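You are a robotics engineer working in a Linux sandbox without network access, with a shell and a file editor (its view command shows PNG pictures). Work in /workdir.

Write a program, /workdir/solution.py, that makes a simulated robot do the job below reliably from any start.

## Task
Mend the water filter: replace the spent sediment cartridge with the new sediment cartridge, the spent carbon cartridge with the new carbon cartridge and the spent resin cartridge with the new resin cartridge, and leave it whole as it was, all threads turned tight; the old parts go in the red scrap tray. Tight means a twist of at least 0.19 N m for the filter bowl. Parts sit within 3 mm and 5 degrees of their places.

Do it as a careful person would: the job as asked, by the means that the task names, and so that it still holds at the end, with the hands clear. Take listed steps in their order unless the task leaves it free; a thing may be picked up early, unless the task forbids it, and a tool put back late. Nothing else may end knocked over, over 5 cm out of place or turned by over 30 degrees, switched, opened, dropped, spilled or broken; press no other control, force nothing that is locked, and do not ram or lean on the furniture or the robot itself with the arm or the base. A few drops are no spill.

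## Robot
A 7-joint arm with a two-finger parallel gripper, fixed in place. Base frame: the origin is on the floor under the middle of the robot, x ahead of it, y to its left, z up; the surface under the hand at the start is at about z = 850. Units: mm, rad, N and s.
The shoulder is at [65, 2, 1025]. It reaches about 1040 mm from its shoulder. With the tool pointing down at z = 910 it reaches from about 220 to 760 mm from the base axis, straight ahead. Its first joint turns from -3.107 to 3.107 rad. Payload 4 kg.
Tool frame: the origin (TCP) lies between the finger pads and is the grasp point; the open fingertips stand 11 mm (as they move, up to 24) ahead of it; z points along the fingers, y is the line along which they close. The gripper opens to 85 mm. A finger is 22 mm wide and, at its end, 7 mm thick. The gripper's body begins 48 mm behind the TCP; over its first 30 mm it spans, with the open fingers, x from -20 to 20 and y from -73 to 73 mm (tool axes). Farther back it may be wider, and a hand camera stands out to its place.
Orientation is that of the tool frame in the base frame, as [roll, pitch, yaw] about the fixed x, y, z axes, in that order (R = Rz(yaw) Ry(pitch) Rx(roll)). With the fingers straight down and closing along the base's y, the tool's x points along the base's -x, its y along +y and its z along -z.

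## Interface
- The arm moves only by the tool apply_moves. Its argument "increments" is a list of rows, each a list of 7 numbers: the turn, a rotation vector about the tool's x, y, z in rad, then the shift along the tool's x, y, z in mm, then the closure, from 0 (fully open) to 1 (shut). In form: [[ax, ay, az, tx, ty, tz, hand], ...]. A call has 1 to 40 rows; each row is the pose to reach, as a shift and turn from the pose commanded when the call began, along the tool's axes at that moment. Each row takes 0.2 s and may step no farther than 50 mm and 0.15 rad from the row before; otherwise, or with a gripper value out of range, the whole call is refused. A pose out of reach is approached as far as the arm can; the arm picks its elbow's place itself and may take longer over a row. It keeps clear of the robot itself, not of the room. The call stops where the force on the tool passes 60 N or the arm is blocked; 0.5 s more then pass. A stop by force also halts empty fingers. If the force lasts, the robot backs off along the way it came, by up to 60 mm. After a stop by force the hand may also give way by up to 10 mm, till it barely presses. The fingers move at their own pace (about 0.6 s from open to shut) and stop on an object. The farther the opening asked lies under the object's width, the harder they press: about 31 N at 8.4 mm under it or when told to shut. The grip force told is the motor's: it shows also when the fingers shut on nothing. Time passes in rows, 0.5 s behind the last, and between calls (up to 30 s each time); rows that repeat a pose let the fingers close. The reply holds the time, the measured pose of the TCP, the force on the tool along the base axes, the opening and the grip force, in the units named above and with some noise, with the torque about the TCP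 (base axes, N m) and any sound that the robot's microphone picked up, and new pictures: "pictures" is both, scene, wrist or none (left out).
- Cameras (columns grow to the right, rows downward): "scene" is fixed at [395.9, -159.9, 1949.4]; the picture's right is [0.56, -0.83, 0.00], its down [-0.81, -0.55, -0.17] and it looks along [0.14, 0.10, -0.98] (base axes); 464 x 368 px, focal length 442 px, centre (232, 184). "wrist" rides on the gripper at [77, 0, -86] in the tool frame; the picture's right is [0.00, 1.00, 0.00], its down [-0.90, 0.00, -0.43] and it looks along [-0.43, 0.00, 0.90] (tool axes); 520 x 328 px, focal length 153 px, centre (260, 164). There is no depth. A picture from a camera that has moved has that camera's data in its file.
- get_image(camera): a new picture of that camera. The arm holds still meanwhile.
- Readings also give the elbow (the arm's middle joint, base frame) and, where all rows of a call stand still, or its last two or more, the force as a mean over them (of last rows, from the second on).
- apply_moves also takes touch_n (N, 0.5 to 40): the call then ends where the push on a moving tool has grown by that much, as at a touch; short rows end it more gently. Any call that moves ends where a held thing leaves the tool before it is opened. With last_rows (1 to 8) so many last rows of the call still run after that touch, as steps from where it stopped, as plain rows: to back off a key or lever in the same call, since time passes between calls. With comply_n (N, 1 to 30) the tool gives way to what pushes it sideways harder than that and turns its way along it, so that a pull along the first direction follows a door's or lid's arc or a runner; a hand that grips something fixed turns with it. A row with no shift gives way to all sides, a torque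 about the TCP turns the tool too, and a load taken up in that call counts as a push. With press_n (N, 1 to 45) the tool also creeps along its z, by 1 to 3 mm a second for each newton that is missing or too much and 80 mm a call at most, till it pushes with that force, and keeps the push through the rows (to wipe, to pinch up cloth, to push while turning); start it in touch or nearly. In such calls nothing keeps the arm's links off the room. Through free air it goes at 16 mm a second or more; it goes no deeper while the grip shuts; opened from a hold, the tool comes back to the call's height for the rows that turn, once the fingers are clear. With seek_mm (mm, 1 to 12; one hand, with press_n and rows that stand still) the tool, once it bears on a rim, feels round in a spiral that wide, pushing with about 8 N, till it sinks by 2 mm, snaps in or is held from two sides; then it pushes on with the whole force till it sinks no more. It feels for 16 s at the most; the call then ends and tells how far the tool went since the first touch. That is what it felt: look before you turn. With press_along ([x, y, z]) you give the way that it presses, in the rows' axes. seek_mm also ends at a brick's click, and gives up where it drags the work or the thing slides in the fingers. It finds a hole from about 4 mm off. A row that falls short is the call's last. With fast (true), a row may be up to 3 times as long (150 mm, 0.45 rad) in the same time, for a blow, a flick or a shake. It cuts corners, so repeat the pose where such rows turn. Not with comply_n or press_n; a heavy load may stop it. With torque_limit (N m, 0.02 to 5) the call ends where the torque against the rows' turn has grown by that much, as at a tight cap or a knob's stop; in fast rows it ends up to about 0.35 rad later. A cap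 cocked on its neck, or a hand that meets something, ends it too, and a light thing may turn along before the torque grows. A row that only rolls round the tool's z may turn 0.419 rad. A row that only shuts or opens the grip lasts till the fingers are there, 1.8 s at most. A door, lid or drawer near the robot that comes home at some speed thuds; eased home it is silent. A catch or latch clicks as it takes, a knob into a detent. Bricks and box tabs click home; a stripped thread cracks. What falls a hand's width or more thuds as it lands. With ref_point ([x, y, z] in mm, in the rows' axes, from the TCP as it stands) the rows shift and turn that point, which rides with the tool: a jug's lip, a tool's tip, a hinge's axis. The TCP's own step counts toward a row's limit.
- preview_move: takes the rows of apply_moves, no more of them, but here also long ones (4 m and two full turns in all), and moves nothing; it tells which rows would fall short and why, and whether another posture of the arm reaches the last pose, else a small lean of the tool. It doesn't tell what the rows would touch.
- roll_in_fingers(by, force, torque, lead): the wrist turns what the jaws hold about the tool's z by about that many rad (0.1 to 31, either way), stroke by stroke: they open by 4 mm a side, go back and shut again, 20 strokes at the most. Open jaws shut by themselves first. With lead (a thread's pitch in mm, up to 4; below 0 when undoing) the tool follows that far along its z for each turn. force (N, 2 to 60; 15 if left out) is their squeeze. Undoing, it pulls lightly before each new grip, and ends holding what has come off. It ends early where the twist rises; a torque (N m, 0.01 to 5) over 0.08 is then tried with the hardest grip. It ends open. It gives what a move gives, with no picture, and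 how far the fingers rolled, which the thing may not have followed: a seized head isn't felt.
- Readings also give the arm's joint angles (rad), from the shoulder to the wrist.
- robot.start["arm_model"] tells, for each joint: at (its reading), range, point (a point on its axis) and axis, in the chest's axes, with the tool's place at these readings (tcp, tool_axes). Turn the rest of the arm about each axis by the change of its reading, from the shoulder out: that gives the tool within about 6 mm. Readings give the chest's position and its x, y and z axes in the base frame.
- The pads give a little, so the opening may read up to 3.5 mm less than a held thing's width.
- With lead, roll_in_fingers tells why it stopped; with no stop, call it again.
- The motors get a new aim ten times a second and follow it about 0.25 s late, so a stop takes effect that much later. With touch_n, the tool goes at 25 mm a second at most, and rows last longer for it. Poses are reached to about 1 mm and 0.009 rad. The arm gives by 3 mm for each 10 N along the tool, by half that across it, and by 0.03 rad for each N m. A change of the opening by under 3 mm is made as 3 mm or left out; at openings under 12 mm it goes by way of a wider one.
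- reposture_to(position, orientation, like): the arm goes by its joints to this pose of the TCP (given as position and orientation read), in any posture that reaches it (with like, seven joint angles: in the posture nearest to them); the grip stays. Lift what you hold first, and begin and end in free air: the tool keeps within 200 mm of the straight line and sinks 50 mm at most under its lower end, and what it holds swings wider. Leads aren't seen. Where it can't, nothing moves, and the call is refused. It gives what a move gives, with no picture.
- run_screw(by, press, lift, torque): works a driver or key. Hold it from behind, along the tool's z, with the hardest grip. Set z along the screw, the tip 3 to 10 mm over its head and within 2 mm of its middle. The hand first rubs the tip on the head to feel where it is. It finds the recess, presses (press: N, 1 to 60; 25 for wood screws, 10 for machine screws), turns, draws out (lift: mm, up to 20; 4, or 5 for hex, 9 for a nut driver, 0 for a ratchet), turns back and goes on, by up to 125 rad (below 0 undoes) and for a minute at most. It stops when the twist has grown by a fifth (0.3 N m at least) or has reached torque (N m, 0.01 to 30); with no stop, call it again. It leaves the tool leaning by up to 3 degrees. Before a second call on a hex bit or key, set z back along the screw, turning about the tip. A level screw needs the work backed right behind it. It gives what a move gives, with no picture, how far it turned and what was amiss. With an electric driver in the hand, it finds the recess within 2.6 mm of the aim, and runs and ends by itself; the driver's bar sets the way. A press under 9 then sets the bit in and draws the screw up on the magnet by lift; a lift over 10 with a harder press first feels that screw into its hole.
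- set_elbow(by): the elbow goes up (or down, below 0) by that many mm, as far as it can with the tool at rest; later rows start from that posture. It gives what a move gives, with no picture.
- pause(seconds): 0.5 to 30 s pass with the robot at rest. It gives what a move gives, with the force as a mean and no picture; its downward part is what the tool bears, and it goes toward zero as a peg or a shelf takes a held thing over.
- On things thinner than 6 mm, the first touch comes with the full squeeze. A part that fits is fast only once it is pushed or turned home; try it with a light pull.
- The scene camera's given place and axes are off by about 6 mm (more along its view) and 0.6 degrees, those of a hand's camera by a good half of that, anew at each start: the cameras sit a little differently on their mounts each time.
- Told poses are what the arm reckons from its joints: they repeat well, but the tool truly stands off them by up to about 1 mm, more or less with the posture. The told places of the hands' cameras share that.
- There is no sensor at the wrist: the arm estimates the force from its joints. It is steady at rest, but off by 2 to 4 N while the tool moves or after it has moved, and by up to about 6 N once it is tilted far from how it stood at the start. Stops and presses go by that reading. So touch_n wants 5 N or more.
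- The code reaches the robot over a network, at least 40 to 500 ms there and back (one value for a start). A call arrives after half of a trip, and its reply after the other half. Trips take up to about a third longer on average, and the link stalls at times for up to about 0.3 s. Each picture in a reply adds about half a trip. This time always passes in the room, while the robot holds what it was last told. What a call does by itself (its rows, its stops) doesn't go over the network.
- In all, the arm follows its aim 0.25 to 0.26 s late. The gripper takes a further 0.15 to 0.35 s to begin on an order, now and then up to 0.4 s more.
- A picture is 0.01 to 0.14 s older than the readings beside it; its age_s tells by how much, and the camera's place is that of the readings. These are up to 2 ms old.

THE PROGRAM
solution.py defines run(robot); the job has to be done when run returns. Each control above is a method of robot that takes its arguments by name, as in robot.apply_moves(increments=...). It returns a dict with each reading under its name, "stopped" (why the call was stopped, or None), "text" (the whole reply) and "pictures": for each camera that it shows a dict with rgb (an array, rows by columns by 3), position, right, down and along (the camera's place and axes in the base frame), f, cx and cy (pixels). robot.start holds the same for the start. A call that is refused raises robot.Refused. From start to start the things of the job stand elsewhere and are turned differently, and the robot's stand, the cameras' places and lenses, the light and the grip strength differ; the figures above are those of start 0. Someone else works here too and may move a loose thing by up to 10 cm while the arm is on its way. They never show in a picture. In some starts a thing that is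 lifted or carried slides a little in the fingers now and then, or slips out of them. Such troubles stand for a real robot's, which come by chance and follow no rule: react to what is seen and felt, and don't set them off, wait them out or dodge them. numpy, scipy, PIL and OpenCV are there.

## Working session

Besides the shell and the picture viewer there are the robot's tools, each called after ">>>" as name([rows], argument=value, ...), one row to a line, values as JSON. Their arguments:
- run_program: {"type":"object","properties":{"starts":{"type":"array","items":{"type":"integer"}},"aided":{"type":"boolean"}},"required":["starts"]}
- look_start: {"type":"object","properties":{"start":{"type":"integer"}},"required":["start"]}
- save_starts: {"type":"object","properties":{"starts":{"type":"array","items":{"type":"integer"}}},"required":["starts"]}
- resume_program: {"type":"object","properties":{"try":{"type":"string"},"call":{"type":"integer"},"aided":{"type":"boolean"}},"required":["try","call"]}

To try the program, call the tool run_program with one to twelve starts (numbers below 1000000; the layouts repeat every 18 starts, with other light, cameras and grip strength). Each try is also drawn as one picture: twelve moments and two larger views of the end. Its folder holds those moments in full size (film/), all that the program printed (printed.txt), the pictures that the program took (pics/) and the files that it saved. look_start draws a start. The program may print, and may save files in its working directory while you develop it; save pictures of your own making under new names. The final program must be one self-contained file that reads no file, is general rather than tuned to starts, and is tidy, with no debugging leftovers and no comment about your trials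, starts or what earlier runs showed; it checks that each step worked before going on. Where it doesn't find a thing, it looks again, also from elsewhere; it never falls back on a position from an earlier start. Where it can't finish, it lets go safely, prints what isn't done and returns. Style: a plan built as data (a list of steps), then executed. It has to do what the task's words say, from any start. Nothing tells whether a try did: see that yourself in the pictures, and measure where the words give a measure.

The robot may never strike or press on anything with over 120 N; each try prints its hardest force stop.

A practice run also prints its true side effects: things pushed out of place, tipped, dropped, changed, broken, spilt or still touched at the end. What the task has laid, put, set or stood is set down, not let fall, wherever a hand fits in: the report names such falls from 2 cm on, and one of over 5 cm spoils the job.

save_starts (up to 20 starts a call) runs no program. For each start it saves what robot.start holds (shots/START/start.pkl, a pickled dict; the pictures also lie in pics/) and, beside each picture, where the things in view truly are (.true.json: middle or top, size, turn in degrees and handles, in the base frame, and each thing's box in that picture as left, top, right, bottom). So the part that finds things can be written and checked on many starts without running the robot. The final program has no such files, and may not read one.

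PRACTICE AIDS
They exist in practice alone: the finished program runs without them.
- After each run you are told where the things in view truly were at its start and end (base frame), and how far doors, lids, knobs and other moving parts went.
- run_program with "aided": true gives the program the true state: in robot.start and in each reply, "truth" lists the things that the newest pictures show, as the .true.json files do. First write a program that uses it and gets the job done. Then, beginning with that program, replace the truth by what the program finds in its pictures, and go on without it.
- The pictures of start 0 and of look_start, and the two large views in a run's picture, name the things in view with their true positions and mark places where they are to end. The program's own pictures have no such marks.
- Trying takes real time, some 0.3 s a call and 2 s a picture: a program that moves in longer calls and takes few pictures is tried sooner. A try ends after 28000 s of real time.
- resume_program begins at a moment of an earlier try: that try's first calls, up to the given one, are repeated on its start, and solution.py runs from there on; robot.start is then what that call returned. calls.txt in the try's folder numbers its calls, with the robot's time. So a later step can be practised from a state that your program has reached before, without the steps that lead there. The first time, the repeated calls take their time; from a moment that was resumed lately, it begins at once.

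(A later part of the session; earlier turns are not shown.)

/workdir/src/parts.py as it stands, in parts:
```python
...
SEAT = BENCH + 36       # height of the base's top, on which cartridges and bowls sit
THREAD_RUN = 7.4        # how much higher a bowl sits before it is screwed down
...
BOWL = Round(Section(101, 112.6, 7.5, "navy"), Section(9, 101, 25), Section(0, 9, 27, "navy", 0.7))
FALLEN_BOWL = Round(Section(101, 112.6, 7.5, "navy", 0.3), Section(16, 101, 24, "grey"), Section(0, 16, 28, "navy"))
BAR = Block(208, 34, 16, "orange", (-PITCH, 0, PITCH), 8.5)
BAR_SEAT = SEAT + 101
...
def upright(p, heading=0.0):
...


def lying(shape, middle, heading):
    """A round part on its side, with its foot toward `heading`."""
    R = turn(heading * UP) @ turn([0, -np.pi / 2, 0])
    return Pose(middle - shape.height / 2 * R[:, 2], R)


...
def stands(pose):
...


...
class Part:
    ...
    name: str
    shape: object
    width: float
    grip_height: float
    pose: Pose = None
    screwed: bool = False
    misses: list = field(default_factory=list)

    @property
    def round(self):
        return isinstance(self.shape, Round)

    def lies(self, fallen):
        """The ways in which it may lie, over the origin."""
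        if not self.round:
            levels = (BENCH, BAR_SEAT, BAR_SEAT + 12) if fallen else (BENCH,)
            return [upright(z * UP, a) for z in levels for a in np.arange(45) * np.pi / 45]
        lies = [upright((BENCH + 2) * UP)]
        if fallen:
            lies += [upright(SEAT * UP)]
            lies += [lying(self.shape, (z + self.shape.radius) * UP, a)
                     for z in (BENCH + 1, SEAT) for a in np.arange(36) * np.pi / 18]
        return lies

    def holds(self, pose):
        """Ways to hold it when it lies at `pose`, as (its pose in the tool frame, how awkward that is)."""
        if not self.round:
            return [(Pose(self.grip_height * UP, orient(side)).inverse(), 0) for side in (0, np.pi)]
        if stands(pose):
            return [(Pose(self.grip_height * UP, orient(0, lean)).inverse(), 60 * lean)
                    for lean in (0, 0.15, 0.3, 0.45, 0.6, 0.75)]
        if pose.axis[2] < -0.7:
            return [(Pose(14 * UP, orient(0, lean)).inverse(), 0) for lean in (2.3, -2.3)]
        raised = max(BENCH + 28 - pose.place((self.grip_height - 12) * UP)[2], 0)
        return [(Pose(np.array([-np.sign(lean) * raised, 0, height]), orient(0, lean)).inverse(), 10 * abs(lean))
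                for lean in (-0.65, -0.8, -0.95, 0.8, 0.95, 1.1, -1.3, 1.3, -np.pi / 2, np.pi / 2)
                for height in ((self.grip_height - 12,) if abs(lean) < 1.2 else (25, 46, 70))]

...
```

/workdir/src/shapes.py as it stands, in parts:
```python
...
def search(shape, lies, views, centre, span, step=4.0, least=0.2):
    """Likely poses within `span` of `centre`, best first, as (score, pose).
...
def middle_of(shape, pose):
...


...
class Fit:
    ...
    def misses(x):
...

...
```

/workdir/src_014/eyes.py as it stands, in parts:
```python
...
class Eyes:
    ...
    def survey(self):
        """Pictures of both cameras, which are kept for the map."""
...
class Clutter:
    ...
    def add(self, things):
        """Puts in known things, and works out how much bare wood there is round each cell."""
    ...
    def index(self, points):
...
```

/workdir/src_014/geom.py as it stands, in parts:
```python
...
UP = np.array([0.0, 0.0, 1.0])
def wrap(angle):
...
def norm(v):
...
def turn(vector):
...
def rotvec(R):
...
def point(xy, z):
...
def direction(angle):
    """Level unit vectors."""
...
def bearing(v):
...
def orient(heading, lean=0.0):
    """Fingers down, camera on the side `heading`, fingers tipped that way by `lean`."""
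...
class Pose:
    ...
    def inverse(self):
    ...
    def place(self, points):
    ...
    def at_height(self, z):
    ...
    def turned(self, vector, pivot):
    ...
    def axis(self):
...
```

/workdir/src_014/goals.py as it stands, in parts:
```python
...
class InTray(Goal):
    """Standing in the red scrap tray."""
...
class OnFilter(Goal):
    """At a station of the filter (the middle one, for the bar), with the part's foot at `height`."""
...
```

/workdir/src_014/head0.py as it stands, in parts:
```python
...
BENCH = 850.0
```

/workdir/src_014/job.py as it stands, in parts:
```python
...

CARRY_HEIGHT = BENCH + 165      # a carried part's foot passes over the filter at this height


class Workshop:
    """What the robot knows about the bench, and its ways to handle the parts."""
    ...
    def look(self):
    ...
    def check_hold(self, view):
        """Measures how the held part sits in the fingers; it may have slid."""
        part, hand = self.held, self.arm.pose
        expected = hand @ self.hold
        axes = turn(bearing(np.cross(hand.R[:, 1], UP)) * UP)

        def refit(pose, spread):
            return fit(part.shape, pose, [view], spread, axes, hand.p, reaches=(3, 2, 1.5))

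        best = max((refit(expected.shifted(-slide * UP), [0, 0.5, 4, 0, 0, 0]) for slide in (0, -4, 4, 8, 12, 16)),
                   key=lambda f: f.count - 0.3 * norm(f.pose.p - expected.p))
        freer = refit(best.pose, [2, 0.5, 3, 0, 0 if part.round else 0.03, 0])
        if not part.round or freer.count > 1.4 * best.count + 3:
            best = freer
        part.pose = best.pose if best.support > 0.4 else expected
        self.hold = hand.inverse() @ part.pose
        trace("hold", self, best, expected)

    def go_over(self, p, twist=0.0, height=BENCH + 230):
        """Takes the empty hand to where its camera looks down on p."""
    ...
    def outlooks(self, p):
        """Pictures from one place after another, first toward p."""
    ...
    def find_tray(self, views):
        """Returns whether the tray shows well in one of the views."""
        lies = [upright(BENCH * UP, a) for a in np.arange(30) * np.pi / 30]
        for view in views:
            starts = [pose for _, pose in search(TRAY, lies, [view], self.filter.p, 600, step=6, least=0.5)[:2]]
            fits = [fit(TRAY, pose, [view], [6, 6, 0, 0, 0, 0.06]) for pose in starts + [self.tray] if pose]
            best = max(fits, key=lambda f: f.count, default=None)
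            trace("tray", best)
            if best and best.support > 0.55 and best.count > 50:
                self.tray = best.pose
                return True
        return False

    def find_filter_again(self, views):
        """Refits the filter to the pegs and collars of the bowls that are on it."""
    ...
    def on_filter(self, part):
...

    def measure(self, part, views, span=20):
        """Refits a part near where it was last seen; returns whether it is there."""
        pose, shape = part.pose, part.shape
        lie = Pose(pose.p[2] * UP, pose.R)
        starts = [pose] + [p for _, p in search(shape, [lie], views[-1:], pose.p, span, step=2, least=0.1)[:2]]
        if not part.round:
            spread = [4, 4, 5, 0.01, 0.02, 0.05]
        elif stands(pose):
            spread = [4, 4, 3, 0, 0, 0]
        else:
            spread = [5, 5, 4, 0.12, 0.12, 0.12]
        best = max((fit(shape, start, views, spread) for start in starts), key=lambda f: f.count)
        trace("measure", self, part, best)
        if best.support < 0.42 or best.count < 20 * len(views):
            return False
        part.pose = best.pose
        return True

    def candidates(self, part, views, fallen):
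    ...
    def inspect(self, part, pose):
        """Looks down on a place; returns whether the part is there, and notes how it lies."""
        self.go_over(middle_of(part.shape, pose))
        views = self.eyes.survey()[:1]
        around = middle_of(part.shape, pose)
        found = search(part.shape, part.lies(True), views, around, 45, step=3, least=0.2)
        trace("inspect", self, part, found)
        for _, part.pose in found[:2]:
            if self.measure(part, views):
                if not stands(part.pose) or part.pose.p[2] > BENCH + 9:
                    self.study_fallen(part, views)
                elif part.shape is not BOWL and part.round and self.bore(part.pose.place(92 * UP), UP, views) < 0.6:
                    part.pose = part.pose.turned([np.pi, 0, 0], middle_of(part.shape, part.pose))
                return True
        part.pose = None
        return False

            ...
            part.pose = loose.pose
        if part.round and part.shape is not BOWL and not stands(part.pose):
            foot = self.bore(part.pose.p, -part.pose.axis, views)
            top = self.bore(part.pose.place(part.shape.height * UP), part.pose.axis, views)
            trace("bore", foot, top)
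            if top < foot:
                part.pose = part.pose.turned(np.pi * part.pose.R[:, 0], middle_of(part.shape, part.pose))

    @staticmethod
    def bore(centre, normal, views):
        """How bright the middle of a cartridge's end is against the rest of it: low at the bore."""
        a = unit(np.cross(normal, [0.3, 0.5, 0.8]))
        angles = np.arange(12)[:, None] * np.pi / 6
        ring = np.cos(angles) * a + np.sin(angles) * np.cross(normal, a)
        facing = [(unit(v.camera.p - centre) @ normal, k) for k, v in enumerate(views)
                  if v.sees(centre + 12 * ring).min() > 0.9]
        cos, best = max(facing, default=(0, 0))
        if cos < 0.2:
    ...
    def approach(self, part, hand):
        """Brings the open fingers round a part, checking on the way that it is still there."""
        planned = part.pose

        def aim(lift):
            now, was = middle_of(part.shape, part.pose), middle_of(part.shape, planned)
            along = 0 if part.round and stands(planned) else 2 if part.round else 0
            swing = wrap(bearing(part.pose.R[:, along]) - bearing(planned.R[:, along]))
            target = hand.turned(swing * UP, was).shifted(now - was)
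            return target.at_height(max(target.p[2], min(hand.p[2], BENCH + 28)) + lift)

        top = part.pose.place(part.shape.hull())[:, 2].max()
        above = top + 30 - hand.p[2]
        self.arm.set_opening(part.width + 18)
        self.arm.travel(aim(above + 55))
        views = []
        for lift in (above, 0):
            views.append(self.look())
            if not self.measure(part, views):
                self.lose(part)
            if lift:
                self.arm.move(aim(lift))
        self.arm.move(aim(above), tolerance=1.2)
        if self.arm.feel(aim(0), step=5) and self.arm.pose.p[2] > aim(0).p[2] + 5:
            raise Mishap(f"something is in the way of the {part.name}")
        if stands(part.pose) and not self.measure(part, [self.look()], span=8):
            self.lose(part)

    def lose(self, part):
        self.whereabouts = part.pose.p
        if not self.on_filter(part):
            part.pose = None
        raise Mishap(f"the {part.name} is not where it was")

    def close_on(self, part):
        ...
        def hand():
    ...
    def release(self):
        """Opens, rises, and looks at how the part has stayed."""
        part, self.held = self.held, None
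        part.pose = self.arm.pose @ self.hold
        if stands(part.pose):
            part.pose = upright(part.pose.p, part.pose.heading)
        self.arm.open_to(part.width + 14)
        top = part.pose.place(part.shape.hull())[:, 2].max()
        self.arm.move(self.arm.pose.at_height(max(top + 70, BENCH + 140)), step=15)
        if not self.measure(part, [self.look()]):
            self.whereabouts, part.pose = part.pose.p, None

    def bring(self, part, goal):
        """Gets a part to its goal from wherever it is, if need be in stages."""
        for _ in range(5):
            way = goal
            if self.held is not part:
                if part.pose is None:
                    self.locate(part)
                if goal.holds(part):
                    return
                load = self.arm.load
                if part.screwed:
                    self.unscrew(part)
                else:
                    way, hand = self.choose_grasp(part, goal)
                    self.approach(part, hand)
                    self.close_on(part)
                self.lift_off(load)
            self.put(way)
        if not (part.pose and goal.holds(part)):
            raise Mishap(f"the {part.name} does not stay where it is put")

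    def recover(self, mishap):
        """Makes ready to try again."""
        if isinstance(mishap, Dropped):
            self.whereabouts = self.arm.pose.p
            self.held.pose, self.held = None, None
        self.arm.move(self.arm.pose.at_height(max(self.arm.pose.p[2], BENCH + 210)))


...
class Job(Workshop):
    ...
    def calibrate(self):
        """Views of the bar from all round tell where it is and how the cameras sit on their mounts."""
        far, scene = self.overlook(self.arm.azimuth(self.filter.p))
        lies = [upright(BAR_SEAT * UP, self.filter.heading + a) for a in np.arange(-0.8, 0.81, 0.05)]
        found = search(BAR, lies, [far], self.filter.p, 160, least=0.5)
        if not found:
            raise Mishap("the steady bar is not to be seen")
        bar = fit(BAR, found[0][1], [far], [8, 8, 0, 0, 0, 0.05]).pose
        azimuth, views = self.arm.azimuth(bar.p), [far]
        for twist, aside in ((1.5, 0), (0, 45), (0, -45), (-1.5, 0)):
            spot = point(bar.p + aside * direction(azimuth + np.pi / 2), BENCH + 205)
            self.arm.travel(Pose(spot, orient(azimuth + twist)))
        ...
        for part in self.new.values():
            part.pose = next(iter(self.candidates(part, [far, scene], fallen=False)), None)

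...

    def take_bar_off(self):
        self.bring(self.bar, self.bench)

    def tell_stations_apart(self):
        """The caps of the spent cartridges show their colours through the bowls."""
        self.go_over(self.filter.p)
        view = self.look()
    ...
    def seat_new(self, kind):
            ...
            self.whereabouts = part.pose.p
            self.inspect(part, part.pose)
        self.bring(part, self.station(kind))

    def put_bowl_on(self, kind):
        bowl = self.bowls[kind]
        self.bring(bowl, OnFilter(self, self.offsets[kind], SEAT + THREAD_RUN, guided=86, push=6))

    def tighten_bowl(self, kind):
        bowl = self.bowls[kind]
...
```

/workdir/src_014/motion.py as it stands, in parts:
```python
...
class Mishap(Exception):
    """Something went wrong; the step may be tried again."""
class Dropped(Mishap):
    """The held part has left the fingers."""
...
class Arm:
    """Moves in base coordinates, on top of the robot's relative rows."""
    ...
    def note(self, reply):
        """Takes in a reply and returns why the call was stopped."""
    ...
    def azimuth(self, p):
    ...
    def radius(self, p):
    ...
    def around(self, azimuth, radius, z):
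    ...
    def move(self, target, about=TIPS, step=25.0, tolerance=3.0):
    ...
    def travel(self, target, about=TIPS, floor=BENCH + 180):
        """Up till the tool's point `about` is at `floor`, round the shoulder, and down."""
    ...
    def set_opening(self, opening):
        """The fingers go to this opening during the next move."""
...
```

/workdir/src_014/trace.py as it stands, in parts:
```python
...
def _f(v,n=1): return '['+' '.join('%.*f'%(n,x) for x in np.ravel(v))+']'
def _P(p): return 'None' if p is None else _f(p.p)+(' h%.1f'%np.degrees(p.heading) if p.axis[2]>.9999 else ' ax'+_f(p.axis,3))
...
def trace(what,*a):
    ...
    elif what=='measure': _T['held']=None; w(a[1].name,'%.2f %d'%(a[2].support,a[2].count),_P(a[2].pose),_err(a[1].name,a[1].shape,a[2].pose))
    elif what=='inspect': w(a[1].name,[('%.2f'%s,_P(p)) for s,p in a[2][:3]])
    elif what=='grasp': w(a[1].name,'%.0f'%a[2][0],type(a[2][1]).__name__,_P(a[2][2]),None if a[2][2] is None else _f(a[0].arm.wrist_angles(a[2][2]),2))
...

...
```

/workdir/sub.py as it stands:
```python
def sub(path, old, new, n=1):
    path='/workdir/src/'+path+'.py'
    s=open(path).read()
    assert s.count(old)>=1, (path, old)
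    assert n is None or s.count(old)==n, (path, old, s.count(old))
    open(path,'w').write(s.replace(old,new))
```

```bash
cd /workdir && python3 - <<'E'
from sub import sub
import re
# ---- parts
s=open('src/parts.py').read()
a=s.index('    def lies(self, fallen):'); b=s.index('    def holds(self, pose):')
s=s[:a]+'''    def looks(self, pose):
        """The shape that it shows in this pose."""
        return FALLEN_BOWL if self.shape is BOWL and not stands(pose) else self.shape

    def lies(self, fallen):
        """The ways in which it may lie, over the origin, in groups that look alike."""
        headings = np.arange(36) * np.pi / 18
        if not self.round:
            flat = [upright(z * UP, a) for z in (BENCH, BAR_SEAT, BAR_SEAT + 12) for a in np.arange(45) * np.pi / 45]
            propped = [upright((BENCH + BAR.half[0] * np.sin(slope)) * UP, a) @ Pose(np.zeros(3), turn([0, slope, 0]))
                       for slope in (0.2, 0.6) for a in headings]
            return [flat, propped]
        if not fallen:
            return [[upright((BENCH + 2) * UP)]]
        return [[upright(z * UP) for z in (BENCH + 2, SEAT + 4)],
                [lying(self.shape, (z + self.shape.radius) * UP, a, slope)
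                 for z, slope in ((BENCH + 1, 0), (SEAT, 0), (BENCH + 18, 0.4), (BENCH + 18, -0.4)) for a in headings]]

    def fit(self, pose, views):
        if not self.round:
            spread = [4, 4, 5, 0.01, 0.02, 0.05]
        elif stands(pose):
            spread = [4, 4, 3, 0, 0, 0]
        else:
            spread = [5, 5, 4, 0.12, 0.12, 0.12]
        return fit(self.looks(pose), pose, views, spread)

'''+s[b:]
open('src/parts.py','w').write(s)
sub('parts','''def lying(shape, middle, heading):
    """A round part on its side, with its foot toward `heading`."""
    R = turn(heading * UP) @ turn([0, -np.pi / 2, 0])''','''def lying(shape, middle, heading, slope=0.0):
    """A round part on its side, with its foot toward `heading`."""
    R = turn(heading * UP) @ turn([0, slope - np.pi / 2, 0])''')
sub('parts','''    @property
    def round(self):
        return isinstance(self.shape, Round)
''','''    @property
    def round(self):
        return isinstance(self.shape, Round)

    @property
    def is_cartridge(self):
        return self.round and self.shape is not BOWL

    @property
    def middle(self):
        return middle_of(self.shape, self.pose)
''')
# ---- job
s=open('src/job.py').read()
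a=s.index('    def measure(self, part'); b=s.index('    @staticmethod\n    def bore')
s=s[:a]+'''    def measure(self, part, views):
        """Refits a part near where it was last seen; returns whether the newest view shows it."""
        pose, newest = part.pose, views[-1:]
        span = 20 if part.round else 110    # a bar that was moved along its length still fits in part
        found = search(part.looks(pose), [Pose(pose.p[2] * UP, pose.R)], newest, pose.p, span, step=2, least=0.1)
        best = max((part.fit(start, newest) for start in [pose] + [p for _, p in found[:2]]), key=lambda f: f.count)
        trace("measure", self, part, best)
        if best.support < SEEN or best.count < 20:
            return False
        stayed = len(views) > 1 and norm(best.pose.p - pose.p) < 6
        part.pose = part.fit(best.pose, views).pose if stayed else best.pose
        return True

    def sightings(self, part, views, centre, span, fallen=True):
        """Fits of what looks like the part and is not known to be something else, the likeliest first."""
        taken = part.misses + [p.middle for p in self.parts if p.pose and p is not part and p.width == part.width]
        rated = []
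        for view in views:
            for lies in part.lies(fallen):
                shape, step = part.looks(lies[0]), 3 if span < 100 else 4
                for score, pose in search(shape, lies, [view], centre, span, step, least=0.12)[:25]:
                    found = part.fit(pose, [view])
                    if all(norm((middle_of(shape, found.pose) - other)[:2]) > 28 for other in taken):
                        rated.append((np.sqrt(score) * found.support * min(found.count / 30, 1), found))
        trace("sightings", self, part, rated)
        return [found for merit, found in sorted(rated, key=lambda r: -r[0]) if merit > 0.2]

    def locate(self, part):
        """Seeks a part whose place is not known, and looks at what it finds from close by."""
        near = self.filter.p if self.whereabouts is None else self.whereabouts
        part.misses = []
        for views in self.outlooks(near):
            for found in self.sightings(part, views, self.arm.shoulder, 920)[:4]:
                middle = middle_of(part.shape, found.pose)
                if all(norm((middle - miss)[:2]) > 28 for miss in part.misses):
                    if self.inspect(part, middle):
                        return
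                    part.misses.append(middle)
        if self.inspect(part, near):
            return
        raise Mishap(f"the {part.name} is not to be seen")

    def inspect(self, part, spot):
        """Looks down on a spot; returns whether the part is about there, and notes how it lies."""
        self.go_over(spot)
        views = self.eyes.survey()[:1]
        found = [f for f in self.sightings(part, views, spot, 90) if f.support > SEEN]
        part.pose = found[0].pose if found else None
        if found and (part.pose.axis[2] < 0.995 or part.pose.p[2] > BENCH + 9):
            self.study_fallen(part, views)
        elif found and part.is_cartridge and self.bore(part.pose.place(part.shape.height * UP), UP, views) < 0.6:
            part.pose = part.pose.turned([np.pi, 0, 0], part.middle)
        return bool(found)

    def study_fallen(self, part, views):
        """Looks at a fallen part from both ends: for its true height, and for the bore in a cartridge's foot."""
        lengthwise = bearing(part.pose.axis if part.round and not stands(part.pose) else part.pose.R[:, 0])
        for heading in (lengthwise, lengthwise + np.pi):
            spot = point(part.middle + 70 * direction(heading), max(BENCH + 210, part.middle[2] + 110))
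            twist = np.clip(wrap(heading - self.arm.azimuth(spot)), -2.3, 2.3)
            spot = self.arm.around(self.arm.azimuth(spot), np.clip(self.arm.radius(spot), 290, 800), spot[2])
            self.arm.travel(Pose(spot, orient(self.arm.azimuth(spot) + twist)))
            views = views + self.eyes.survey()[:1]
        loose = fit(part.looks(part.pose), part.pose, views, [10, 10, 12, 0.25, 0.25, 0.25],
                    reaches=(8, 6, 5, 3, 2, 1.5))
        trace("measure", self, part, loose)
        if loose.support > 0.4:
            part.pose = upright(loose.pose.p, loose.pose.heading) if loose.pose.axis[2] > 0.998 else loose.pose
        if part.is_cartridge and not stands(part.pose):
            foot = self.bore(part.pose.p, -part.pose.axis, views)
            top = self.bore(part.pose.place(part.shape.height * UP), part.pose.axis, views)
            trace("bore", foot, top)
            if top < foot:
                part.pose = part.pose.turned(np.pi * part.pose.R[:, 0], part.middle)

'''+s[b:]
open('src/job.py','w').write(s)
sub('job','''CARRY_HEIGHT = BENCH + 165      # a carried part's foot passes over the filter at this height
''','''CARRY_HEIGHT = BENCH + 165      # a carried part's foot passes over the filter at this height
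SEEN = 0.45                     # the share of its outline by which a part is recognised
''')
sub('job','''            return fit(part.shape, pose, [view], spread, axes, hand.p, reaches=(3, 2, 1.5))''','''            return fit(part.looks(pose), pose, [view], spread, axes, hand.p, reaches=(3, 2, 1.5))''')
sub('job','''        if not part.round or freer.count > 1.4 * best.count + 3:''','''        if not part.round or not stands(expected) or freer.count > 1.4 * best.count + 3:''')
sub('job','''                self.tray = best.pose
                return True
        return False
''','''                self.move_tray(best.pose)
                return True
        return False

    def move_tray(self, pose):
        if self.tray:
            pose = upright(pose.p, self.tray.heading + wrap(2 * (pose.heading - self.tray.heading)) / 2)
            for part in self.spent.values():
                if part.pose and part is not self.held and InTray(self).holds(part):
                    part.pose = pose @ self.tray.inverse() @ part.pose
        self.tray = pose
''')
sub('job','''        views = []
        for lift in (above, 0):
            views.append(self.look())
            if not self.measure(part, views):
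                self.lose(part)
            if lift:
                self.arm.move(aim(lift))
        self.arm.move(aim(above), tolerance=1.2)''','''        views = [self.look()]
        self.confirm(part, views, 25)
        self.arm.move(aim(above))
        self.confirm(part, views + [self.look()], 12)
        self.arm.move(aim(above), tolerance=1.2)''')
sub('job','''        if stands(part.pose) and not self.measure(part, [self.look()], span=8):
            self.lose(part)

    def lose(self, part):
        self.whereabouts = part.pose.p
        if not self.on_filter(part):
            part.pose = None
        raise Mishap(f"the {part.name} is not where it was")
''','''        if stands(part.pose):
            self.confirm(part, [self.look()], 8)

    def confirm(self, part, views, leeway):
        before = part.pose
        if not self.measure(part, views) or norm((part.pose.p - before.p)[:2]) > leeway:
            part.pose = before
            self.lose(part)

    def lose(self, part):
        self.whereabouts = part.pose.p
        if part.round and self.on_filter(part):
            self.rise()
            self.check_filter()
        else:
            part.pose = None
        raise Mishap(f"the {part.name} is not where it was")

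    def check_filter(self):
        """Finds the filter afresh, and sees whether the loose part on it is still there."""
        self.go_over(self.filter.p)
        view = self.look()
        self.find_filter_again([view])
        bowls = [bowl.pose.p for bowl in self.bowls.values() if bowl.pose]
        for part in self.parts:
            if part.round and part.pose and self.on_filter(part) and not part.screwed:
                covered = part.is_cartridge and any(norm(part.pose.p - p) < 20 for p in bowls)
                if not covered and not self.measure(part, [view]):
                    part.pose = None

    def rise(self):
        self.arm.move(self.arm.pose.at_height(max(self.arm.pose.p[2], BENCH + 210)))
''')
sub('job','''        if isinstance(mishap, Dropped):
            self.whereabouts = self.arm.pose.p
            self.held.pose, self.held = None, None
        self.arm.move(self.arm.pose.at_height(max(self.arm.pose.p[2], BENCH + 210)))
''','''        dropped = isinstance(mishap, Dropped)
        if dropped:
            self.whereabouts = self.arm.pose.p
            self.held.pose, self.held = None, None
        self.rise()
        if dropped:
            self.check_filter()
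''')
sub('job','''            part.pose = next(iter(self.candidates(part, [far, scene], fallen=False)), None)''','''            found = self.sightings(part, [far, scene], self.arm.shoulder, 920, fallen=False)
            part.pose = found[0].pose if found else None''')
sub('job','''            self.inspect(part, part.pose)''','''            self.inspect(part, part.middle)''')
sub('job','''        bowl = self.bowls[kind]
        self.bring(bowl, OnFilter(self, self.offsets[kind], SEAT + THREAD_RUN, guided=86, push=6))''','''        bowl = self.bowls[kind]
        if self.held is not bowl:
            self.seat_new(kind)
        self.bring(bowl, OnFilter(self, self.offsets[kind], SEAT + THREAD_RUN, guided=86, push=6))''')
sub('job','''    def take_bar_off(self):
        self.bring(self.bar, self.bench)''','''    def take_bar_off(self):
        if self.bar.pose is None:
            self.locate(self.bar)
            if abs(self.bar.pose.p[2] - BAR_SEAT) < 4:
                self.filter = upright(point(self.bar.pose.p, SEAT), self.bar.pose.heading)
        self.bring(self.bar, self.bench)''')
sub('goals','part.pose))\n        return bool','part.pose))\n        return bool')
sub('goals','middle_of(part.shape, part.pose)','part.middle')
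sub('job','now, was = middle_of(part.shape, part.pose), middle_of(part.shape, planned)','now, was = part.middle, middle_of(part.shape, planned)')
sub('trace',"    elif what=='inspect': w(a[1].name,[('%.2f'%s,_P(p)) for s,p in a[2][:3]])","    elif what=='sightings': w(a[1].name,*['| %.2f/%.2f %s%s'%(m,f.support,_f(middle_of(a[1].shape,f.pose),0),'' if f.pose.axis[2]>.995 else _f(f.pose.axis,1)) for m,f in sorted(a[2],key=lambda r:-r[0])[:3]],'TRUE',[(t['centre'],t['tilt']) for t in _T.get('truth',[]) if t['name']==a[1].name or (t['name']=='filter bowl' and 'bowl' in a[1].name and t['centre'][2]<940)])")
E
grep -n "middle_of" src/*.py | wc -l; python3 build.py
```

```text
8
1835 lines
```

```bash
cd /workdir && cat > src/drop.py <<'E'
_D={}
_put=Workshop.put
def _put2(self,goal):
    key=(self.held.name.split()[0] if 'cartridge' in self.held.name else self.held.name.split()[1],goal.fitted)
    if key not in _D['done']:
        _D['done'].add(key)
        if _D['rng'].random()<_P_DROP[key[0]]: _D['armed']=key
    return _put(self,goal)
Workshop.put=_put2
_P_DROP={'bar':0.45,'bowl':0.7,'spent':0.8,'new':0.8}
_follow=Arm.follow
def _follow2(self,poses,**o):
    if _D.get('armed') and len(poses)>3:
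        key=_D.pop('armed'); w=self.load_width
        n=int(min(_D['rng'].integers(5,11),len(poses)))
        rows=[]
        for k,pose in enumerate(poses[:n]):
            rel=self.pose.inverse()@pose
            rows.append([float(v) for v in (*rotvec(rel.R),*rel.p,1.0 if k<n-3 else 1-(w+6)/85)])
        self.load_width=None
        self.note(self.robot.apply_moves(increments=rows)); self.note(self.robot.pause(seconds=1.0))
        self.set_opening(w+6)
        raise Dropped('TEST DROP %s'%(key,))
    return _follow(self,poses,**o)
Arm.follow=_follow2
_plan=build_plan
def build_plan():
    p=_plan(); k=int(_D['rng'].integers(3))
    return p[:5]+p[5+5*k:9+5*k]+([] if _SHORT else p[9+5*k:10+5*k]+p[-2:])
_SHORT=False
_run0=_run
def _run(robot):
    _D['rng']=np.random.default_rng(int(abs(robot.start['position'][0]*1000+robot.start['joint angles'][0]*1e6))+_SEED); _D['done']=set()
    _run0(robot)
_SEED=1
E
python3 build.py drop
```

```text
1872 lines
```

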